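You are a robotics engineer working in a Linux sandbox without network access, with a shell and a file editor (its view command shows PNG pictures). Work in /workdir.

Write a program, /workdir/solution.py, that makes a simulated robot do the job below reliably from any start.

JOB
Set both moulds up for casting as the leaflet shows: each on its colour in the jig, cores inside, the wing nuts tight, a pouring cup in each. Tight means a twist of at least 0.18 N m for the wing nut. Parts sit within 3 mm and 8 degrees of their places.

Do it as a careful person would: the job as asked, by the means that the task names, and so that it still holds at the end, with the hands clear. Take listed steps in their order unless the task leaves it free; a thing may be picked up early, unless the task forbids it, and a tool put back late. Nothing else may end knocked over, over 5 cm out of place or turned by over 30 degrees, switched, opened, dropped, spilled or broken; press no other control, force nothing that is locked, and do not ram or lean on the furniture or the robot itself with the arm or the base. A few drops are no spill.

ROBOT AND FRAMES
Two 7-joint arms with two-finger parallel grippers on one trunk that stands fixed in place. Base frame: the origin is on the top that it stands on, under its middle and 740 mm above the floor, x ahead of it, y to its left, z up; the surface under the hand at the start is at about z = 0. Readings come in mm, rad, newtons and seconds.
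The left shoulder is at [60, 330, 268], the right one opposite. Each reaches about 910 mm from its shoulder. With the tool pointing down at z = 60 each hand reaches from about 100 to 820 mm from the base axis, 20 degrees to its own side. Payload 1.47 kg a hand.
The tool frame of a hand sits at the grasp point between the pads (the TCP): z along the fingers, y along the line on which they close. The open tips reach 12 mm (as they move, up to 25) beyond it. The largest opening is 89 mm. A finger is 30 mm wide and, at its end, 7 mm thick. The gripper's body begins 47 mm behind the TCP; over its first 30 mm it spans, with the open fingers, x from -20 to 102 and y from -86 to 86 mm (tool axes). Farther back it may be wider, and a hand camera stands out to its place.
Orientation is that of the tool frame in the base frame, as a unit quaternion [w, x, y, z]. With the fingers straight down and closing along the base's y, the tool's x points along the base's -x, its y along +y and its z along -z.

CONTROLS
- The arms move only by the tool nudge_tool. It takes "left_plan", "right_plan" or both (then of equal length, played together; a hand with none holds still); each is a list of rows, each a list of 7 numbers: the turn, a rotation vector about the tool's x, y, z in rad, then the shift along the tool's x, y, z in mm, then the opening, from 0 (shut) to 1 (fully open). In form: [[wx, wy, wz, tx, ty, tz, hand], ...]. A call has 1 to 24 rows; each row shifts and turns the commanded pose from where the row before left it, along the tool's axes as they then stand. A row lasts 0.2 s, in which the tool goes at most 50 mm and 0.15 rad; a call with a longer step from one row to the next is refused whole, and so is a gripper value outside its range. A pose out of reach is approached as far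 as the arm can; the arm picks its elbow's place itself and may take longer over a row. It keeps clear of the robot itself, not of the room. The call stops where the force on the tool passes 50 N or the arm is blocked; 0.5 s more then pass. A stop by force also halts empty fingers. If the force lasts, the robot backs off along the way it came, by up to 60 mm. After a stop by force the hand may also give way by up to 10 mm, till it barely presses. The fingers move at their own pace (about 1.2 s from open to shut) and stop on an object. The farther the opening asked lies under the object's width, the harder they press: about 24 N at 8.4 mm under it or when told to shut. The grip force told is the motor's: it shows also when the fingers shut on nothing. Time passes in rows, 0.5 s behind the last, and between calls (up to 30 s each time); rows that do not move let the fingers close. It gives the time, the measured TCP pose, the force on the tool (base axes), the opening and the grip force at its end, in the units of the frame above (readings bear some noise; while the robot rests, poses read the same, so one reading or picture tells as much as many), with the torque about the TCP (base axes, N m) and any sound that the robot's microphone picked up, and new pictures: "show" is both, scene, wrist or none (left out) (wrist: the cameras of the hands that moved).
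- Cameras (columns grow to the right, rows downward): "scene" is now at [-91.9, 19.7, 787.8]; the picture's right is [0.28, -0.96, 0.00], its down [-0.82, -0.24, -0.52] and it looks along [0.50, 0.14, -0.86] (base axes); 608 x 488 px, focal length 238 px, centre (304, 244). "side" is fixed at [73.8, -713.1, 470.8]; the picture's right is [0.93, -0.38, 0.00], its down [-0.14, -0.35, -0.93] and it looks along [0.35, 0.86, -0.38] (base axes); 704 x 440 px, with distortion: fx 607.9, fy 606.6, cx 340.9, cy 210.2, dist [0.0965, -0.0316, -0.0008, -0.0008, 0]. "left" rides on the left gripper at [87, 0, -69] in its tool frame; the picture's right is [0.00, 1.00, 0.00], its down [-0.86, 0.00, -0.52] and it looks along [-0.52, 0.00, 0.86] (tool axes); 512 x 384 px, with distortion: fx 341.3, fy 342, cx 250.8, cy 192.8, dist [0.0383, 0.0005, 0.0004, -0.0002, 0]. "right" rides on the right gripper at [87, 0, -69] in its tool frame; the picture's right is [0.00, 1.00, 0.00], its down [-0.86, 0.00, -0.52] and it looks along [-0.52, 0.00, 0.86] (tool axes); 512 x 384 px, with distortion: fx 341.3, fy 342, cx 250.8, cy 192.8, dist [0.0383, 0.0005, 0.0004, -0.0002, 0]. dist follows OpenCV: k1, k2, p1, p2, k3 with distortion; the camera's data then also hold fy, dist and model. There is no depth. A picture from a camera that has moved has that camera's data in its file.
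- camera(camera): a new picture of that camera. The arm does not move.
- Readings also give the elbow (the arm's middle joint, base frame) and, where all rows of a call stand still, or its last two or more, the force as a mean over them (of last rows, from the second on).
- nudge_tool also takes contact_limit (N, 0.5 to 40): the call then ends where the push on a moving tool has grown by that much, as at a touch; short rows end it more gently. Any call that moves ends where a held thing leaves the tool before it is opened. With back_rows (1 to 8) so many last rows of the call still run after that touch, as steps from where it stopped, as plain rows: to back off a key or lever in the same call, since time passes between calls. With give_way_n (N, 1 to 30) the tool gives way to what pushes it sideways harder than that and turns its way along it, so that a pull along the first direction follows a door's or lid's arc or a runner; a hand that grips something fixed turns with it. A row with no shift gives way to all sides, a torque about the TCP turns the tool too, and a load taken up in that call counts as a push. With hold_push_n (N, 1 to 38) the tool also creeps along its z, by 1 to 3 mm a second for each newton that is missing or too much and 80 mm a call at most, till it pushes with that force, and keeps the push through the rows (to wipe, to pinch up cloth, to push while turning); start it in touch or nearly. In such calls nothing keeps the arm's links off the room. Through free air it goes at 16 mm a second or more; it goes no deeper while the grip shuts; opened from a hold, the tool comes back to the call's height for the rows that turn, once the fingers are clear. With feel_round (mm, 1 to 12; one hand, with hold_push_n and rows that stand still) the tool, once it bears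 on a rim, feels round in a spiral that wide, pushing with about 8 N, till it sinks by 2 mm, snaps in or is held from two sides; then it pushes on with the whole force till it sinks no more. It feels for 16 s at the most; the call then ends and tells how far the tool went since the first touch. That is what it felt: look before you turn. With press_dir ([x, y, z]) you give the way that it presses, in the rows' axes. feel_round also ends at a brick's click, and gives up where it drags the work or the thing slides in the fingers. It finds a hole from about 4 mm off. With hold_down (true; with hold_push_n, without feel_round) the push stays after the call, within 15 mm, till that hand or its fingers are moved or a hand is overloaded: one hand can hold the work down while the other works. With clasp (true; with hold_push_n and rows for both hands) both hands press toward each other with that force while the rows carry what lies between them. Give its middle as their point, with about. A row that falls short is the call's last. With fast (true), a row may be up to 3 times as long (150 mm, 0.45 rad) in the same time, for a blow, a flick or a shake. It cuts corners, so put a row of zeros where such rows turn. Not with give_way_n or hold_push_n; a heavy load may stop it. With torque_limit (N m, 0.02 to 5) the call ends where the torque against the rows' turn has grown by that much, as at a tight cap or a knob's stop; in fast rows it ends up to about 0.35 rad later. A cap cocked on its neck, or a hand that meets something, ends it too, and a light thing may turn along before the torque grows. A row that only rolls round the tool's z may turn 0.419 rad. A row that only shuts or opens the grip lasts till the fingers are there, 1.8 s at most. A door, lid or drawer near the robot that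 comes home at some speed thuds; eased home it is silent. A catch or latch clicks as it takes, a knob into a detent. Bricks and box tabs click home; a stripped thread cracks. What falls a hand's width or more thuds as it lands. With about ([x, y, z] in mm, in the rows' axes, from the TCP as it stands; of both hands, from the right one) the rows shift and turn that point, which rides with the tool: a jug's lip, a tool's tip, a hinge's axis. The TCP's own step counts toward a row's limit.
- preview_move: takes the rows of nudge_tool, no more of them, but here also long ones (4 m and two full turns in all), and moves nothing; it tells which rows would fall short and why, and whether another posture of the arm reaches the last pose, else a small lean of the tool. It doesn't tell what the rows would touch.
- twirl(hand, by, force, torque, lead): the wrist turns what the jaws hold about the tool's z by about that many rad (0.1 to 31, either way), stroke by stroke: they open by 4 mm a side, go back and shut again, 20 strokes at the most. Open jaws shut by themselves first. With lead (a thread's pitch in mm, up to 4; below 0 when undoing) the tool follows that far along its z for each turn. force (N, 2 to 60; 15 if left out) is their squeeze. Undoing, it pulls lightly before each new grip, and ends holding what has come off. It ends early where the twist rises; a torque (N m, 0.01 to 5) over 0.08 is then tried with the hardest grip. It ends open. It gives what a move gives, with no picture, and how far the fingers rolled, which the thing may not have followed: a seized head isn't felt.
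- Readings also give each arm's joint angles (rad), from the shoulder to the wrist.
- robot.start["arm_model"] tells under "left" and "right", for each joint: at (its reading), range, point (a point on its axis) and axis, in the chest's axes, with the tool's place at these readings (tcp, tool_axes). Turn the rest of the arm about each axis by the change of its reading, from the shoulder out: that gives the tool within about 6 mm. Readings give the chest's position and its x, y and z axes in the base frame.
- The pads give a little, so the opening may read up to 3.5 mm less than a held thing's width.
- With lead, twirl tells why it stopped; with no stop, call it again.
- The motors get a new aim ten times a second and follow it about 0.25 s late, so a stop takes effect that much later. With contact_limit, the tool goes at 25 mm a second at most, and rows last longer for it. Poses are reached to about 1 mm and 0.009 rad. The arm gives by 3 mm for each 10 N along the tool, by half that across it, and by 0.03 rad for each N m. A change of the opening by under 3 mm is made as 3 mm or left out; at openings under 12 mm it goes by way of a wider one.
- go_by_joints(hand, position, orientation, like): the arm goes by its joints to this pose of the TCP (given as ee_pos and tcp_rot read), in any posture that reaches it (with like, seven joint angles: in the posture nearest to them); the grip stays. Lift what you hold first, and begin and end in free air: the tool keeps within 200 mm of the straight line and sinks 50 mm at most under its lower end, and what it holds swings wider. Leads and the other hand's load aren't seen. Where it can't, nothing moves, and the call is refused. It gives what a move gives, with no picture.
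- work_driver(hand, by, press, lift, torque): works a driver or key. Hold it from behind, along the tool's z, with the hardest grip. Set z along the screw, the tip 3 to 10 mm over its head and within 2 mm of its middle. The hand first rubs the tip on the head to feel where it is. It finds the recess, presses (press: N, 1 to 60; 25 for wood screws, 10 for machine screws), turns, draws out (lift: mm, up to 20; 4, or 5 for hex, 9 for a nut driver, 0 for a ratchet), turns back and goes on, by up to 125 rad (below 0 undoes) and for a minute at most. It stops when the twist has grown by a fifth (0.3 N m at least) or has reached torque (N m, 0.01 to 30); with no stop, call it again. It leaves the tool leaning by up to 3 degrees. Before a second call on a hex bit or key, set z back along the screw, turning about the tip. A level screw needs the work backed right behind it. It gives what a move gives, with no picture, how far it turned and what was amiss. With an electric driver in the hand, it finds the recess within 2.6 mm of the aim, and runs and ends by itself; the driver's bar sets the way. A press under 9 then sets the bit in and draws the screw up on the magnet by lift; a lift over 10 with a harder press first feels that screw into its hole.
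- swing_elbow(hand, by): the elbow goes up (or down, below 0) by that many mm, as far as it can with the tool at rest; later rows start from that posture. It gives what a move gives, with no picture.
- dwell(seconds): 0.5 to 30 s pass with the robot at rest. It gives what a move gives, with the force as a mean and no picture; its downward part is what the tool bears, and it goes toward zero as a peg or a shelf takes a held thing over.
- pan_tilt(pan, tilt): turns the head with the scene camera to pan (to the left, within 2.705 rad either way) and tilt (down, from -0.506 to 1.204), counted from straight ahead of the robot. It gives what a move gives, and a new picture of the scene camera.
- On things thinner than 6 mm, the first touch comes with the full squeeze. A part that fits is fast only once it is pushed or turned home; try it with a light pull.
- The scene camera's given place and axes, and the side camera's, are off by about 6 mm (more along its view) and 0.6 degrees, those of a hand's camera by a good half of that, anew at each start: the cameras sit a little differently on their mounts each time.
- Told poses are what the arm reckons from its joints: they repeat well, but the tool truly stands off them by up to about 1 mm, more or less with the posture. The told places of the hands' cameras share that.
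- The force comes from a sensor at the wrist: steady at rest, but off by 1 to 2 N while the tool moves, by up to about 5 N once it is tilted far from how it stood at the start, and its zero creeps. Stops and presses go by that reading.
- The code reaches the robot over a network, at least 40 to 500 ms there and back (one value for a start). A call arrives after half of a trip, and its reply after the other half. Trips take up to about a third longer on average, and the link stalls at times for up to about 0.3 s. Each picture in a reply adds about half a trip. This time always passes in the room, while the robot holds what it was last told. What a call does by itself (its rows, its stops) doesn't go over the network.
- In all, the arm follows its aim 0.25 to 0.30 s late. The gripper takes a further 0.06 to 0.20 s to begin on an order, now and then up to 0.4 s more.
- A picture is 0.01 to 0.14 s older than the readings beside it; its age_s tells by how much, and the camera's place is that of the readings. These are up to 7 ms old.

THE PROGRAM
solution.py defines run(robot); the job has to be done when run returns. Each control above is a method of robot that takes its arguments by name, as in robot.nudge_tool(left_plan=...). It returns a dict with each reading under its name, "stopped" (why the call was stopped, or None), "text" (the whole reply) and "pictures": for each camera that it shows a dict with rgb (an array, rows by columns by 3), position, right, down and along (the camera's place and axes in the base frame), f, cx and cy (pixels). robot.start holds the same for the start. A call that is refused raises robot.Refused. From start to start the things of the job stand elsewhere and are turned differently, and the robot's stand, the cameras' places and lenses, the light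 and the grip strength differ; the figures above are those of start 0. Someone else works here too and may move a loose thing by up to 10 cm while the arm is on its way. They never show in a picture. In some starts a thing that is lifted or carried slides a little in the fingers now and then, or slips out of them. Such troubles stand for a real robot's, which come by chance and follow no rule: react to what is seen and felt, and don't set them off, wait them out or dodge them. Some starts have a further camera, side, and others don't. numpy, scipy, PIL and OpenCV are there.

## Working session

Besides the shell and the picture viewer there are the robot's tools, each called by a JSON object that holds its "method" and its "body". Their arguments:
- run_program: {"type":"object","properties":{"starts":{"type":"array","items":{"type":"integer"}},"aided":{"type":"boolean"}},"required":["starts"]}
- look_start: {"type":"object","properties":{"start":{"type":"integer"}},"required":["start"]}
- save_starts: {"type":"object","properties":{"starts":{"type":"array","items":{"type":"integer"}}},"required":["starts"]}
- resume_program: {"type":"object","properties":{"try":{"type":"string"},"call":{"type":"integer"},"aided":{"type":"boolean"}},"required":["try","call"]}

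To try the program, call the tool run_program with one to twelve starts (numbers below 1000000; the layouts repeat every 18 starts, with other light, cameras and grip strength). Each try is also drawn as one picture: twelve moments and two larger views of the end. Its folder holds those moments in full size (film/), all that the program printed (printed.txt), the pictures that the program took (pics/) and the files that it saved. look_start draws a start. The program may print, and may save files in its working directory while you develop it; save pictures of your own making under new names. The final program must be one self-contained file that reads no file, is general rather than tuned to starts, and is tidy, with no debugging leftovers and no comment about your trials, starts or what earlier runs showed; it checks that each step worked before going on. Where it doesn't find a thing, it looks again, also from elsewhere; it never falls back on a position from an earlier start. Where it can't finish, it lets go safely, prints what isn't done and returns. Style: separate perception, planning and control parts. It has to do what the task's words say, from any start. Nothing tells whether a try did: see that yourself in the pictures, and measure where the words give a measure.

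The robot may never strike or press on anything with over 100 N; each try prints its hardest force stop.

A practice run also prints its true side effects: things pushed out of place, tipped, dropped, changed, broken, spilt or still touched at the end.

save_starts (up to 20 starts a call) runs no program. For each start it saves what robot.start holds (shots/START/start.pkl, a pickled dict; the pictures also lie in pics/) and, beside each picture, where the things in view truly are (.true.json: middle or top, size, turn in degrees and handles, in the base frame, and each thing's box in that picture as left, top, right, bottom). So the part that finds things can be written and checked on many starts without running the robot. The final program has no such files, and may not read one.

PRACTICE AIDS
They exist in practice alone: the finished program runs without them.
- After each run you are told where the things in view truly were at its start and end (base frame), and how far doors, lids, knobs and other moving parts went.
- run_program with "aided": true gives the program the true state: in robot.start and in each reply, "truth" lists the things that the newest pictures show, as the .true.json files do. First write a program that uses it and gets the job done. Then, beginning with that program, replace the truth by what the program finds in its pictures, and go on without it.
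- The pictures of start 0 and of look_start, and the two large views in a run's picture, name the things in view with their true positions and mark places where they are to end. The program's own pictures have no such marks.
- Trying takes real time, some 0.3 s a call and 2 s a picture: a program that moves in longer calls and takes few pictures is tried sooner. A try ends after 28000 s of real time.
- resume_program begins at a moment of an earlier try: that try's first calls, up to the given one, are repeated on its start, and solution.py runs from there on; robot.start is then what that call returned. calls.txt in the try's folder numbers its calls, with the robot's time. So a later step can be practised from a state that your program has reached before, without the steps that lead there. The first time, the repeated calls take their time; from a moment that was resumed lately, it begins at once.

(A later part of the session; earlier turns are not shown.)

```bash
cd /workdir && cat src/36_parts* src/38_bench*
```

```text
def board_grey(views, jig):
    """The colour that the black board has in one camera's views."""
    spots = apply(jig.pose, [(x, y, -PLATE_THICKNESS) for x in range(-120, 180, 12) for y in range(-380, 390, 12)])
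    seen = [sample(view.smooth, pixels[view.clear(pixels)]) for view in views for pixels in [view.project(spots)]]
    return np.median(np.vstack(seen), axis=0)


def find_leaflet(views, jig):
    """Places the leaflet so that there is paper just inside its lower and side edges, and none outside."""
    def border(inset):
        across = LEAFLET_WIDTH / 2 - inset
        flat = [(inset, y) for y in np.linspace(-across, across, 20)]
        flat += [(up, side * across) for up in range(20, 140, 20) for side in (1, -1)]
        return np.array([(up * np.sin(LEAFLET_SLOPE), y, up * np.cos(LEAFLET_SLOPE)) if up > 0 else (up, y, 0)
                         for up, y in flat])

    def paper(poses, points):
        spots = np.array([apply(pose, points) for pose in poses])
        return np.nansum([view.read(view.colours["paper"], spots) - 0.5 for view in views], axis=(0, 2))

    best = at(jig.pose, (*apply(jig.pose, (260, 0, 0))[:2], 0))
    for step, counts in ((14, (6, 14, 2)), (5, (3, 4, 3)), (1.5, (3, 4, 3))):
        poses = [best @ shift(step * x, step * y) @ turn(z=step * yaw / 210)
                 for x, y, yaw in itertools.product(*(range(-count, count + 1) for count in counts))]
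        best = poses[np.argmax(paper(poses, border(step + 1)) - paper(poses, border(-step - 1)))]
    return Thing(LEAFLET, best)


def find_cloth(views):
    """The space that looks blue from all sides, as one obstacle per heap."""
    cell = 12
    grid = np.moveaxis(np.mgrid[0:800:cell, -1000:1000:cell, cell:160:cell], 0, -1)
    votes = np.array([view.read(view.colours["blue"], grid) for view in views])
    filled = np.cumprod((np.nansum(votes, axis=0) >= 2) & ~(votes == 0).any(axis=0), axis=2) > 0
    heaps = [grid[filled & blob[..., None]] for blob, _ in blobs(filled[..., 0], 25)]
    return [Thing(Shape([Solid(np.vstack([heap, heap * (1, 1, 0)]), 20)])) for heap in heaps]


def resting(part, rest, yaw, spot):
    """A part in one of its rests, with its centre over a spot of the surface that bears it."""
    pose = turn(z=yaw) @ rest @ shift(*-part.centre)
    return Thing(part, shift(*spot) @ raised(pose, -apply(pose, part.corners)[:, 2].min()))


def ground_under(position, supports):
    """The spot under a position on the highest of the supports there."""
    heights = np.arange(80.0, -1, -1)
    line = np.c_[np.tile(position[:2], (len(heights), 1)), heights - 0.5]
    solid = np.any([support.distance(line) < 0 for support in supports], axis=0)
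    return np.r_[position[:2], heights[solid.argmax()] if solid.any() else 0]


def ground_seen(view, pixel, supports):
    """The spot of the supports that bears a part seen at this pixel."""
    ray = view.on_level(pixel, np.arange(100.0, 8, -2)[:, None])
    borne = np.any([support.distance(ray - (0, 0, 11)) < 0 for support in supports], axis=0)
    return ground_under(ray[borne.argmax()], supports)


def alike(part, things):
    """Those of the things that have a colour like the part's, or many colours."""
    colours = (None, "brass", "wood") if part.colour in ("brass", "wood") else (None, part.colour)
    return [thing for thing in things if thing.shape.colour in colours]


def seeds(view, part, known, board):
    """Pixels in the middle of the patches that have a part's colour and that no known thing accounts for."""
    scale = view.focal[0] / view.eye[2]
    mask = view.colours[part.colour] & ~view.finger_mask & ~view.silhouette(alike(part, known), grow=2)
    if part.colour in ("grey", "wood"):
        round_about = cv2.medianBlur(view.rgb, 2 * int(min(2 * part.radius, 60) * scale) + 1).sum(axis=2)
        brighter = view.smooth.sum(axis=2) > (1.35 if part.colour == "grey" else 1.1) * round_about + 10
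        bright_ground = [thing for thing in known if thing.shape.colour in ("pink", "green", "wood")]
        bare_board = view.silhouette([board], grow=2) & ~view.silhouette(bright_ground)
        mask &= brighter | (~bare_board if part.colour == "grey" else False)
    least_area = (0.1 * part.radius ** 2 if part.radius > 30 else 14) * scale ** 2
    joined = cv2.morphologyEx(mask.astype(np.uint8), cv2.MORPH_CLOSE, disc(int(4 * scale)))
    pixels = []
    for blob, centre in blobs(joined, least_area):
        points = np.argwhere(blob)[:, ::-1]
        pixels.append(centre)
        for _ in range(4):
            points = points[norm(points - pixels[-1], axis=1) > 1.1 * part.radius * scale]
            if len(points) > 2 * least_area:
                far = points[norm(points - pixels[-1], axis=1).argmax()]
                pixels.append(points[norm(points - far, axis=1) < 1.2 * part.radius * scale].mean(axis=0))
    return pixels


def colour_share(views, thing, blockers=()):
    """How much of a part's silhouette has the part's colour."""
    top, matching, seen = thing.corners[thing.corners[:, 2] > thing.centre[2]], 0, 0
    for view in views:
        in_front = [other for other in blockers if may_hide(other, thing, view.eye) and other.hides(top, view.eye).any()]
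        mask = view.silhouette([thing]) & ~view.finger_mask & ~view.silhouette(in_front)
        matching, seen = matching + view.colours[thing.shape.colour][mask].sum(), seen + mask.sum()
    return matching / max(1, seen)


def identify(views, view, pixel, spot, part, blockers):
    """The poses of a part near a spot that fit the views best, from a seed pixel in one of them."""
    found, reach = [], 0.4 * part.radius + 2
    for rest in part.rests:
        span = 2 * np.pi if abs(rest[2, 2]) < 0.99 else 0.01 if part.is_round else np.pi
        guesses = [resting(part, rest, yaw, spot) for yaw in np.arange(0, span, 5 / part.radius)]
        offset = view.on_level(pixel, guesses[0].centre[2])[0] - guesses[0].centre
        guesses = [slide(view, Thing(part, shift(*offset) @ guess.pose), 2 + reach * view.scale(spot))
                   for guess in guesses]
        found += sorted(guesses, key=lambda guess: -guess.score)[:2]
    found = sorted((guess for guess in found if guess.score > 0), key=lambda guess: -guess.score)[:4]
    near = sorted(views, key=lambda other: -other.shows(found[0]) * other.scale(spot))[:5] if found else []
    return [fitted for guess in found for fitted in [fit_loose(near, guess, blockers)] if fitted.score > 0]


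def fit_loose(views, guess, blockers, reaches=(3, 2, 1.5)):
    """Fits a part that rests somewhere. Its score is 0 unless both edges and colour bear it out."""
    tilt = 0.1 if guess.shape.radius > 30 else 0.02
    thing = refine(views, guess, (8, 8, 1 if tilt > 0.05 else 0.2, tilt, tilt, 0.2), blockers, reaches=reaches)
    sound = colour_share(views, thing, blockers) > 0.25
    return thing if sound else replace(thing, score=0)


def overlap(first, second):
    cores = [thing.centre + 0.6 * (thing.corners - thing.centre) for thing in (first, second)]
    return min(first.distance(cores[1]).min(), second.distance(cores[0]).min()) < -1


def find_parts(views, parts, known, board, supports):
    """Finds parts of the given kinds on and round the board, in one camera's views."""
    found = []
    for _, kinds in itertools.groupby(parts, key=lambda part: (part.colour, part.radius > 30)):
        kinds, tried, guesses = list(kinds), [], []
        starts = [(view, pixel) for view in views for pixel in seeds(view, kinds[0], known + found, board)]
        for view, pixel in sorted(starts, key=lambda start: norm(start[1] - start[0].middle)):
            spot = ground_seen(view, pixel, supports)
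            is_new = sum(norm(spot - other) < 0.6 * kinds[0].radius + 5 for other in tried) < 2
            if is_new and board.distance(spot[None])[0] < 170:
                tried.append(spot)
                guesses += [guess for part in kinds for guess in identify(views, view, pixel, spot, part, known + found)]
        found += distinct(guesses, [*alike(kinds[0], known), *found])
    return found


def distinct(things, taken=()):
    """The best things that overlap neither each other nor those already taken."""
    kept = []
    for thing in sorted(things, key=lambda thing: -thing.score):
        if not any(overlap(thing, other) for other in [*taken, *kept]):
            kept.append(thing)
    return kept


def set_down(thing, supports):
    """A fitted part, levelled if it nearly is and put to rest on what bears it; the eye judges both poorly."""
    up = thing.pose[2, :3]
    rest_ups = [(rest @ spin)[2, :3] for rest in thing.shape.rests for spin in thing.shape.spins]
    nearest = max(rest_ups, key=lambda other: other @ up)
    if nearest @ up > np.cos(5 * DEG):
        thing = thing.moved(shift(*thing.centre) @ turn(*thing.pose[:3, :3] @ np.cross(nearest, up))
                            @ shift(*-thing.centre))
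    for _ in range(3):
        thing = thing.moved(shift(z=-min(support.distance(thing.skin).min() for support in supports)))
    return thing


def level_spin(thing):
    """The same round part with its frame spun so that its y is level."""
    up = thing.pose[2, :3]
    if not thing.shape.is_round or abs(up[2]) > 0.99:
        return thing
    return replace(thing, pose=thing.pose @ turn(z=np.arctan2(up[1], up[0])))


def flipped(thing):
    middle = thing.shape.centre
    return replace(thing, pose=thing.pose @ shift(*middle) @ turn(y=np.pi) @ shift(*-middle))


class Bench:
    """What is known of the work place. Placed parts are kept by their seats and in the jig's frame, all else in
    the base frame. The anchor is where the jig stood at first, as the working arm has it."""

    def __init__(self, anchor, bases):
        self.anchor, self.jig_drift = anchor, frame()
        self.furniture = [Thing(ROBOT_FOOT, shift(*base)) for base in (*bases, (0, 0))]
        self.loose, self.doubted, self.placed, self.last_seen = [], [], {}, {}
        self.assembly = JIG

    @property
    def jig_pose(self):
        return self.anchor @ self.jig_drift

    @property
    def board(self):
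        return Thing(BOARD, self.anchor)

    @property
    def set_up(self):
        return [thing.moved(self.jig_pose) for thing in (*map(Thing, JIG_PIECES), *self.placed.values())]

    @property
    def supports(self):
        return [Thing(TABLE, self.anchor), self.board, *self.set_up]

    def obstacles(self, but=None):
        return [*self.supports, *self.furniture, *(thing for thing in self.loose if thing is not but)]

    def blockers(self, but=None):
        return [*self.set_up, *self.furniture, *(thing for thing in self.loose if thing is not but)]

    def record(self, seat, thing):
        """Notes what sits in a seat; None empties it."""
        self.placed = {key: value for key, value in {**self.placed, seat: thing}.items() if value}
        self.assembly = merged([Thing(JIG), *self.placed.values()])

    def of_kind(self, part):
        return [thing for thing in self.loose if thing.shape is part]

    def unplaced(self, part):
        return STOCK[part] - [seat.part for seat in self.placed].count(part)

    def forget(self, thing):
        self.loose = [other for other in self.loose if other is not thing]

    def doubt(self, thing):
        """Drops a part that isn't as it seemed. It is to be looked for, and counts for less if seen there again."""
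        self.forget(thing)
        self.doubted.append(thing)
        self.last_seen[thing.shape] = thing.centre

    def doubts_on(self, thing):
        return sum(old.shape is thing.shape and overlap(old, thing) for old in self.doubted)

    def count_likely(self, part):
        return sum(self.doubts_on(thing) < 2 for thing in self.of_kind(part))

    def search(self, views, parts):
        """Takes in what one camera's views show of these kinds of part, as far as the stock allows."""
        others = [thing for thing in self.loose if thing.shape not in parts]
        found = find_parts(views, parts, [*self.set_up, *self.furniture, *others], self.board, self.supports)
        found = [replace(thing, score=thing.score * 0.4 ** self.doubts_on(thing)) for thing in found]
        found = distinct([*(thing for thing in self.loose if thing.shape in parts), *found])
        LOG('  found', [(t.shape.name[:9], *t.centre.round().astype(int).tolist(), round(lean_of(t.pose) / DEG), round(t.score)) for t in found])
        for part in parts:
            best = [thing for thing in found if thing.shape is part][:self.unplaced(part)]
            others += [level_spin(set_down(thing, self.supports)) for thing in best]
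        self.loose = others

    def confirm(self, views, thing):
        """Fits a loose part anew in close views. None, and it is doubted, if it isn't there."""
        blockers, rested = self.blockers(but=thing), set_down(thing, self.supports)
        guesses = [rested, slide(views[-1], rested, 5 * views[-1].scale(thing.centre), blockers)]
        if thing.shape.colour == "brass":
            guesses += [flipped(guess) for guess in guesses]
        fits = [fit_loose(views, guess, blockers, (5, 3, 2, 1.5)) for guess in guesses]
        best = max(fits, key=lambda fit: fit.score * (0.85 if lean_of(fit.pose) > 150 * DEG else 1))
        best = level_spin(set_down(best, self.supports))
        best = refine(views, best, (1, 1, 0.05, 1e-3, 1e-3, 0.05), blockers, reaches=(3, 2, 1.5))
        LOG('  confirm', thing.shape.name, best.centre, 'moved', best.centre - thing.centre, 'lean', round(lean_of(best.pose) / DEG), 'ratio', round(judge(views[-1:], best, blockers)[1], 2), 'col', round(colour_share(views[-1:], best, blockers), 2), [round(f.score) for f in fits])
        if not is_there(views[-1], best, blockers):
            return self.doubt(thing)
        self.forget(thing)
        self.loose.append(best)
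        return best

    def sight_jig(self, view, blockers, search=False):
        """Takes the jig's pose from a view, and with it the arm's error in this posture.
        Tells whether the view shows the jig; with search, it may have been moved far."""
        jig = Thing(self.assembly, self.jig_pose)
        if search:
            guesses = [slide(view, replace(jig, pose=jig.pose @ turn(z=yaw * DEG)), SEARCH_BORDER)
                       for yaw in range(-60, 61, 3)]
            jig = refine([view], max(guesses, key=lambda guess: guess.score), (5, 5, 0.1, 1e-4, 1e-4, 0.05))
        jig = refine([view], jig, (0.7, 0.7, 0.4, 1e-4, 1e-4, 0.005), blockers, reaches=(4, 3, 2, 1.5))
        support = judge([view], jig, blockers)[1]
        LOG('  jig', (inverse(self.anchor) @ jig.pose)[:3, 3], round(support, 2))
        if support > 0.4:
            self.jig_drift = inverse(self.anchor) @ jig.pose
        return support > 0.4

    def seated(self, view, seat):
        """The seat's part, in the jig's frame, if the view shows it within 2 mm and 4 degrees of its place."""
        expected = Thing(seat.part, self.jig_pose @ seat.pose)
        others = [thing for thing in self.set_up if norm(thing.centre - expected.centre) > 4]
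        guesses = (expected, slide(view, expected, 8 * view.scale(expected.centre), others))
        fits = [refine([view], guess, (1, 1, 0.7, 0.02, 0.02, 0.05), others) for guess in guesses]
        seen = fits[1] if fits[1].score > 1.1 * fits[0].score else fits[0]
        error = inverse(expected.pose) @ seen.pose
        LOG('  seated', error[:3, 3], turn_of(error) / DEG, round(judge([view], seen, others)[1], 2), round(colour_share([view], seen, others), 2))
        if is_there(view, seen, others) and norm(seen.centre - expected.centre) < 2 and lean_of(error) < 4 * DEG:
            return Thing(seat.part, seat.pose @ shift(*0.5 * error[:2, 3]))
        return None


def is_there(view, thing, blockers):
    least_support = 0.24 if thing.shape is NUT else 0.38
    return judge([view], thing, blockers)[1] > least_support and colour_share([view], thing, blockers) > 0.2


def fit_held(view, tool, held, gap):
    """Where a held part sits in the tool's frame. Between the pads it can only slide, and turn about y."""
    squash = np.diag([1, min(1, (gap + 0.15) / held.shape.grips[0].width) if held.shape.is_soft else 1, 1, 1])
    axes, thing = tool[:3, :3], held.moved(tool @ squash)
    sway = 0.004 if thing.shape.radius > 30 else 0.02
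    kept = refine([view], thing, (1, 0.3, 0.4, sway, 0.03, sway), axes=axes, reaches=(4, 3, 2, 1.5))
    guesses = [thing.moved(tool @ shift(x, 0, z) @ turn(y=pitch * DEG) @ inverse(tool))
               for x in range(-9, 10, 3) for z in range(-3, 13, 3) for pitch in range(-18, 19, 6)]
    guesses = sorted(guesses, key=lambda guess: -Outline(view, guess).rough_score())[:5]
    slid = [refine([view], guess, (3, 0.3, 3, sway, 0.1, sway), axes=axes, reaches=(5, 3, 2, 1.5)) for guess in guesses]
    best = max([replace(kept, score=1.15 * kept.score + 5), *slid], key=lambda fit: fit.score)
    fitted = replace(best, pose=inverse(tool) @ best.pose @ inverse(squash @ held.pose) @ held.pose)
    LOG('  held', fitted.pose[:3, 3] - held.pose[:3, 3], turn_of(fitted.pose @ inverse(held.pose)) / DEG, 'ratio', round(judge([view], best)[1], 2), round(kept.score), [round(f.score) for f in slid])
    return fitted
```

```bash
cd /workdir && cat src/40_planning* src/50_control*
```

```text
# ----------------------------------------------------------------------------
# Planning
# ----------------------------------------------------------------------------

@dataclass(frozen=True, eq=False)
class Seat:
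    """Where a part goes, in the jig's frame. It is lowered to `drop` above there, or at most `play` short
    of that, and meets its guides `entry` before."""
    part: Part
    pose: np.ndarray
    entry: float
    play: float
    drop: float = 0.0

    @property
    def release(self):
        return raised(self.pose, self.drop)


def leaflet_steps():
    """The seats that each step of the leaflet fills, in its order."""
    moulds = [(colour, side * MOULD_OFFSET) for colour, side in SIDE_OF.items()]
    parting = PATCH_THICKNESS + HALF_HEIGHT
    top = parting + HALF_HEIGHT
    bar_top = top + BAR_THICKNESS
    return [
        [Seat(LOWER[colour], shift(0, y, PATCH_THICKNESS), 4, 1.0) for colour, y in moulds],
        [Seat(CORE[colour], shift(x, y, parting - CAVITY_DEPTH), CAVITY_DEPTH - 1, 2, 1)
         for colour, y in moulds for _, x in CAVITIES[colour]],
        [Seat(UPPER[colour], shift(0, y, parting), 19 - CAVITY_DEPTH, 1.6) for colour, y in moulds],
        [Seat(BAR, shift(z=top) @ turn(z=90 * DEG), STUD_HEIGHT - top, 2)],
        [Seat(NUT, shift(0, side * STUD_OFFSET, bar_top), 1, 1.5, STUD_HEIGHT - bar_top - 0.5) for side in (1, -1)],
        [Seat(CUP, shift(0, y, bar_top - CUP_SINKS), CUP_SINKS, 2.5) for _, y in moulds],
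    ]


def azimuth_of(base, pose):
    return np.arctan2(pose[1, 3] - base[1], pose[0, 3] - base[0])


def heading_of(base, tool):
    """The tool's turn about the vertical, from 0 to 2 pi. At both ends, where the wrist runs
    out of travel, its camera is on the side of the arm's base."""
    return (yaw_of(tool @ TOOL_DOWN) - azimuth_of(base, tool)) % (2 * np.pi)


def tool_pose(base, position, heading, pitch=0.0):
    """The tool pointing down at a heading; a positive pitch raises its camera's side."""
    yaw = heading + azimuth_of(base, frame(position))
    return frame(position) @ turn(z=yaw) @ turn(y=pitch) @ TOOL_DOWN


def aimed_at(base, target, distance, heading, pitch=0.0):
    """The tool pose whose camera looks at a point from a distance."""
    return tool_pose(base, target, heading, pitch) @ CAMERA_MOUNT @ shift(z=-distance) @ inverse(CAMERA_MOUNT)


def subdivide(poses, step):
    """The poses after the first, with more put in between so that each is a row from the last."""
    dense = []
    for start, end in zip(poses, poses[1:]):
        distance, angle = apart(start, end)
        count = max(1, int(np.ceil(max(distance / step, angle / ROW_TURN))))
        dense += [blend(start, end, (index + 1) / count) for index in range(count)]
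    return dense


def sweep(base, start, heading, goal):
    """Poses from start to goal that keep off the arm's base and turn within the wrist's travel."""
    ends = (start, goal)
    headings = (heading, heading_of(base, goal))
    leans = [turn(z=-yaw_of(pose @ TOOL_DOWN)) @ at(pose @ TOOL_DOWN, 0) for pose in ends]
    least_radius = min(250, *(flat_distance(pose[:3, 3], base) for pose in ends))
    count = 1 + int(max(apart(start, goal)[0] / 35, abs(headings[1] - headings[0]) / 0.25))
    poses = []
    for share in np.linspace(0, 1, count + 1):
        position = start[:3, 3] + share * (goal[:3, 3] - start[:3, 3])
        position[:2] = base + (position[:2] - base) * max(1, least_radius / flat_distance(position, base))
        yaw = headings[0] + share * (headings[1] - headings[0]) + azimuth_of(base, frame(position))
        poses.append(frame(position) @ turn(z=yaw) @ blend(*leans, share) @ TOOL_DOWN)
    return poses



def hand_at(tool, gap, held=None):
    """The things that move with the tool."""
    return [Thing(finger_shape(round(gap)), tool), Thing(HAND_BODY, tool), *([held.moved(tool)] if held else [])]


def route(hand, goal, obstacles):
    """The way to above a tool pose: none if that is near, else up, and across as low as is safe."""
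    distance, angle = apart(at(hand.aim, (*hand.aim[:2, 3], 0)), at(goal, (*goal[:2, 3], 0)))
    if distance < 6 and angle < 8 * DEG:
        return []
    across = sweep(hand.base, hand.aim, hand.heading(), goal)
    lowest = [min(thing.bounds[0][2] for thing in hand_at(pose, hand.gap, hand.held)) for pose in across]
    for floor in (62, 78, 94, 118, 170, 230, 290):
        poses = [raised(pose, max(0, floor - low)) for pose, low in zip(across, lowest)]
        if all(clearance(hand_at(pose, hand.gap, hand.held), obstacles, 11) > 10 for pose in poses):
            break
    return subdivide([hand.aim, *poses], ROW_SHIFT)


@dataclass(frozen=True, eq=False)
class Grasp:
    """The tool's pose in a part's frame, with the width between the pads and how little it is liked."""
    tool: np.ndarray
    width: float
    pitch: float
    cost: float


@lru_cache(maxsize=None)
def grasps_of(part):
    """All sound grasps of a part, the best first: upright, central, and with much of a face under the pads."""
    grasps = []
    pitches = (0, 10, 20, 30, 40, 50, 60, 68, 75, *((83, 90, 100, 110, 120) if len(part.rests) > 1 else ()))
    pitches = [sign * pitch * DEG for pitch in pitches for sign in (1, -1)][1:]
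    for rank, grip in enumerate(part.grips):
        tip, middle = tip_depth(grip.width), grip.contacts.mean(axis=0)
        for pitch, across, depth in itertools.product(pitches, (0, 4, -4, 8, -8, 12, -12), np.arange(-4, 10, 1.5)):
            tool = shift(*middle) @ turn(y=pitch) @ TOOL_DOWN @ shift(across, 0, depth - tip)
            x, _, z = apply(inverse(tool), grip.contacts).T
            covered = (np.abs(x) < 14) & (z < tip - 0.5) & (np.abs(x) - 11 + z - tip < -1)
            height = 0.5 * covered.sum() / min(7, len(set(grip.contacts[:, 0])))
            if height >= 4:
                cost = rank + abs(pitch) / (10 * DEG) + abs(across) / 8 + 0.45 * max(0, 9 - height)
                grasps.append(Grasp(turn(z=grip.yaw) @ tool, grip.width, pitch, cost))
    return sorted(grasps, key=lambda grasp: grasp.cost)


def awkwardness(hand, tool):
    """How far a tool pose is from what the arm likes; infinite where it is no use trying."""
    heading = abs(heading_of(hand.base, tool) - np.pi)
    radius = flat_distance(tool[:3, 3] - 250 * tool[:3, 2], hand.base)
    if abs(tool[2, 1]) > 0.3 or tool[2, 2] > -np.cos(60 * DEG) or heading > 145 * DEG or not 110 < radius < 740:
        return np.inf
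    across = max(0, -hand.outward * tool[1, 3])
    return (0.5 * heading ** 2 / 2 + max(0, 220 - radius) / 50 + max(0, radius - 480) / 100 + across / 200
            + 10 * abs(tool[2, 1]) + 2 * (1 + tool[2, 2]) + 8 * max(0, tool[2, 2] + np.cos(45 * DEG)))


@dataclass(frozen=True, eq=False)
class Stance:
    """The hand at a part: its tool pose, how wide it may open there, and how little that is liked."""
    tool: np.ndarray
    opening: float
    cost: float


def best_stance(hand, tools, width, plays, obstacles, limit):
    """The best of some tool poses that leaves the hand room to come down and open, if it costs less than limit."""
    best = None
    for cost, tool in sorted(tools, key=lambda entry: entry[0]):
        if cost >= limit:
            break
        if hand.reaches(tool, ask=False) is False or clearance(hand_at(tool, width), obstacles, 2) < 1.2:
            continue
        for rank, play in enumerate(plays):
            opening = min(width + 2 * play, FULL_GAP)
            room = min(clearance(hand_at(raised(tool, height), opening), obstacles, 5) for height in (0, 12, 35))
            total = cost + 0.4 * rank + 0.35 * (5 - room)
            if room > 1.5 and total < limit:
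                best, limit = Stance(tool, opening, total), total
            if room > 4.5:
                break
    return best


@dataclass(frozen=True, eq=False)
class Transfer:
    """A way to take a part up and to put it down elsewhere: in a seat, or else on a free spot."""
    thing: Thing
    grasp: Grasp
    pick: Stance
    place: Stance
    cost: float
    seat: Seat = None


def plan_transfer(hand, thing, goals, obstacles, ask, suits=lambda grasp: True):
    """The best transfer of a part to one of the goals, (cost, pose) pairs, or None.
    With ask, the robot is asked whether the arm gets there."""
    part, best = thing.shape, None
    for grasp in filter(suits, grasps_of(part)):
        limit = (best.cost if best else 40) - grasp.cost
        if limit <= 0:
            break
        picks = [thing.pose @ spin @ grasp.tool for spin in part.spins]
        picks = [(awkwardness(hand, tool) + 0.3 * hand.turn_to(tool), tool) for tool in picks]
        if min(cost for cost, _ in picks) > limit:
            continue
        places = [(cost + awkwardness(hand, pose @ grasp.tool), pose @ grasp.tool) for cost, pose in goals]
        least = min(cost for cost, _ in places)
        while True:
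            pick = best_stance(hand, picks, grasp.width, (9, 6, 3.5), obstacles, limit - least)
            place = pick and best_stance(hand, places, grasp.width, (4.5, 3), obstacles, limit - pick.cost)
            if not (place and ask) or (hand.reaches(pick.tool) and hand.reaches(place.tool)):
                break
        if place:
            best = Transfer(thing, grasp, pick, place, grasp.cost + pick.cost + place.cost)
    return best


def plan_seating(bench, seat, hand, thing, ask):
    """A transfer straight to a seat. A nut has to be held by its hub, in line with the wrist."""
    def suits(grasp):
        return seat.part is not NUT or (grasp.pitch == 0 and grasp.width < 20 and abs(grasp.tool[0, 3]) < 1)

    spins = [turn(z=yaw * DEG) for yaw in range(0, 360, 30)] if seat.part is NUT else seat.part.spins
    goals = [(0, bench.jig_pose @ seat.release @ spin) for spin in spins]
    transfer = plan_transfer(hand, thing, goals, bench.obstacles(but=thing), ask, suits)
    return transfer and replace(transfer, seat=seat)


def free_spots(bench, hand, thing, count=3):
    """Roomy spots on the board within easy reach, apart from each other and from where the part is."""
    grid = apply(bench.anchor, [(x, y, 4 - PLATE_THICKNESS) for x in range(-95, 150, 20) for y in range(-360, 361, 20)])
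    room = np.min([other.distance(grid) for other in bench.blockers(but=thing)], axis=0) - thing.shape.radius
    stretch = np.abs(norm(grid[:, :2] - hand.base, axis=1) - 380)
    appeal = np.minimum(room, 70) - 0.15 * stretch - 0.05 * norm(grid - thing.centre, axis=1)
    appeal[(room < 10) | (norm(grid - thing.centre, axis=1) < 30)] = -np.inf
    spots = []
    while len(spots) < count and np.isfinite(appeal.max()):
        spots.append(grid[appeal.argmax()] - (0, 0, 4))
        appeal[norm(grid - spots[-1], axis=1) < 90] = -np.inf
    return spots


def plan_standing(bench, hand, thing, ask):
    """A transfer that stands a part on a free spot. One that lay may be left leaning, to fall onto its foot."""
    part, lies = thing.shape, lean_of(thing.pose) > 30 * DEG
    leans = np.unique(np.linspace(0, part.safe_lean * lies, 3))
    axis = turn_of(part.rests[-1]) / max(norm(turn_of(part.rests[-1])), 1e-9)
    goals = [(0.5 * rank + lean / (12 * DEG), resting(part, turn(*lean * axis), yaw * DEG, spot).pose @ turn(z=spin))
             for rank, spot in enumerate(free_spots(bench, hand, thing))
             for lean in leans for yaw in range(0, 360, 30) for spin in (0, np.pi)]
    return plan_transfer(hand, thing, goals, bench.obstacles(but=thing), ask) if goals else None


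def plan_laying(bench, hand, thing, ask):
    """A transfer that lays a part on a free spot with its top away from the arm, which is how it can be stood up."""
    part, goals = thing.shape, []
    for (rank, spot), rest in itertools.product(enumerate(free_spots(bench, hand, thing)), part.rests[1:2]):
        yaw = azimuth_of(hand.base, frame(spot)) - np.arctan2(rest[1, 2], rest[0, 2])
        goals += [(0.5 * rank, resting(part, rest, yaw, spot).pose @ turn(z=spin)) for spin in (0, np.pi)]
    return plan_transfer(hand, thing, goals, bench.obstacles(but=thing), ask) if goals else None


def holding_at(pose, held, like):
    """The tool pose nearest to `like` that brings the held part to a pose, or to one that looks the same."""
    spin = yaw_of(inverse(pose) @ like @ held.pose)
    if not (held.shape.is_round or (held.shape is NUT and lean_of(pose) < DEG)):
        spin = np.pi * round(spin / np.pi)
    return pose @ turn(z=spin) @ inverse(held.pose)


def turned_about(pose, point, angle, rise=0.0):
    """A pose turned about the vertical through a point."""
    return shift(*point) @ shift(z=rise) @ turn(z=angle) @ shift(*-point) @ pose

# ----------------------------------------------------------------------------
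# Control
# ----------------------------------------------------------------------------

MAX_ROWS = 24
ROW_SHIFT, ROW_TURN = 40.0, 0.14


class Hand:
    """One arm with its gripper and camera. It keeps track of the commanded pose, its aim."""

    def __init__(self, robot, side):
        self.robot, self.side, self.camera = robot, side, Camera()
        self.outward = 1 if side == "left" else -1
        self.base = np.array(robot.start["arm_model"][side]["point"][0][:2])
        self.reading_offset, self.verdicts = np.zeros(3), {}
        self.held = self.anchor = None
        self.read(robot.start)
        self.aim, self.opening = self.pose, self.gap

    def read(self, reply):
        w, x, y, z = reply[self.side + "_tcp_rot"]
        position = reply[self.side + "_ee_pos"] + self.reading_offset
        self.pose = frame(position, Rotation.from_quat([x, y, z, w]).as_matrix())
        self.gap = reply[self.side + "_finger_gap"]
        self.force = np.array(reply[self.side + "_ft_force"])
        self.torque = np.array(reply[self.side + "_wrist_torque"])
        self.joints = np.array(reply[self.side + "_joint angles"])
        self.stopped = reply["stopped"]
        return reply

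    def rows(self, poses):
        """The rows that lead through the poses; each makes up for the rounding of those before it."""
        rows, reached = [], self.aim
        for pose in poses:
            step = inverse(reached) @ pose
            rotation, offset = turn_of(step).round(3), step[:3, 3].round(1)
            rows.append([*rotation.tolist(), *offset.tolist(), float(np.clip(self.opening / FULL_GAP, 0, 1))])
            reached = reached @ shift(*offset) @ turn(*rotation)
        return rows

    def send(self, poses, **options):
        reply = self.read(self.robot.nudge_tool(**{self.side + "_plan": self.rows(poses)}, **options))
        distance, angle = apart(poses[-1], self.pose)
        self.arrived = not self.stopped and distance < 5 and angle < 3 * DEG
        self.aim = poses[-1] if self.arrived else self.pose
        return reply

    def follow(self, poses, **options):
        """Goes through poses that are a row apart; tells whether it got to the last one."""
        for first in range(0, len(poses), MAX_ROWS):
            self.send(poses[first:first + MAX_ROWS], **options)
            if not self.arrived:
                return False
        return True

    def move(self, goal, step=ROW_SHIFT, **options):
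        return self.follow(subdivide([self.aim, goal], step), **options)

    def settle(self, **options):
        """Lets the arm come to rest, and corrects the notion of its aim by where it stands."""
        reply = self.send([self.aim], **options)
        self.aim = blend(self.aim, self.pose, 0.5)
        return reply

    def look(self):
        view = View(self.settle(show="wrist")["pictures"][self.side], self.camera, self.gap)
        offset = 0.7 * (view.tool[:3, 3] - self.pose[:3, 3])
        self.reading_offset = self.reading_offset + offset
        self.pose, self.aim = shift(*offset) @ self.pose, shift(*offset) @ self.aim
        return view

    def set_gap(self, gap):
        self.opening = gap
        self.send([self.aim])

    def press(self, poses=None, **options):
        """Pushes down through the poses, or on the spot. The push leaves the true aim lower than the tool."""
        self.send(poses or [self.aim] * 2, press_dir=list(map(float, -self.aim[2, :3])), **options)
        self.aim = self.pose

    def has_lost_hold(self):
        return self.gap < self.held_gap - 3

    @staticmethod
    def key_of(tool):
        return (*(tool[:3, 3] / 30).round(), *(tool[:3, [0, 2]].ravel() * 7).round())

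    def rule_out(self, tool):
        self.verdicts[self.key_of(tool)] = False

    def reaches(self, tool, ask=True):
        """Whether the arm gets to a pose from above. Without ask, None if that hasn't been asked yet."""
        key = self.key_of(tool)
        if ask and key not in self.verdicts:
            poses = [*sweep(self.base, self.aim, self.heading(), raised(tool, 80)), tool]
            chosen = np.unique(np.linspace(0, len(poses) - 2, MAX_ROWS - 1).round().astype(int))
            rows = self.rows([*(poses[index] for index in chosen), tool])
            reply = self.robot.preview_move(**{self.side + "_plan": rows})
            self.verdicts[key] = "fall short" not in reply["text"]
            if not self.verdicts[key]: LOG('  no reach', self.side, tool[:3, 3], round(heading_of(self.base, tool) / DEG), tool[:3, 2], len(rows), reply['text'].split('(', 1)[-1][:60])
        return self.verdicts.get(key)

    def turn_to(self, tool):
        return apart(self.aim, tool)[1]

    def heading(self):
        """The tool's turn about the vertical, as joint 7 has it; see heading_of."""
        seen = heading_of(self.base, self.aim)
        by_joint = np.pi + self.outward * self.joints[6]
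        return seen + 2 * np.pi * round((by_joint - seen) / (2 * np.pi))

    def go_upright(self, goal):
        """Goes to a pose in free air by the joints, ending with the elbow straight up."""
        azimuth = azimuth_of(self.base, goal)
        like = [-self.outward * azimuth, -0.5, 0, 2.3, 0, 1.2, self.outward * (heading_of(self.base, goal) - np.pi)]
        x, y, z, w = map(float, Rotation.from_matrix(goal[:3, :3]).as_quat())
        try:
            self.read(self.robot.go_by_joints(hand=self.side, orientation=[w, x, y, z], like=list(map(float, like)),
                                              position=list(map(float, goal[:3, 3] - self.reading_offset))))
        except self.robot.Refused:
            return False
        arrived = apart(goal, self.pose)[0] < 5
        self.aim = goal if arrived else self.pose
        return arrived
```

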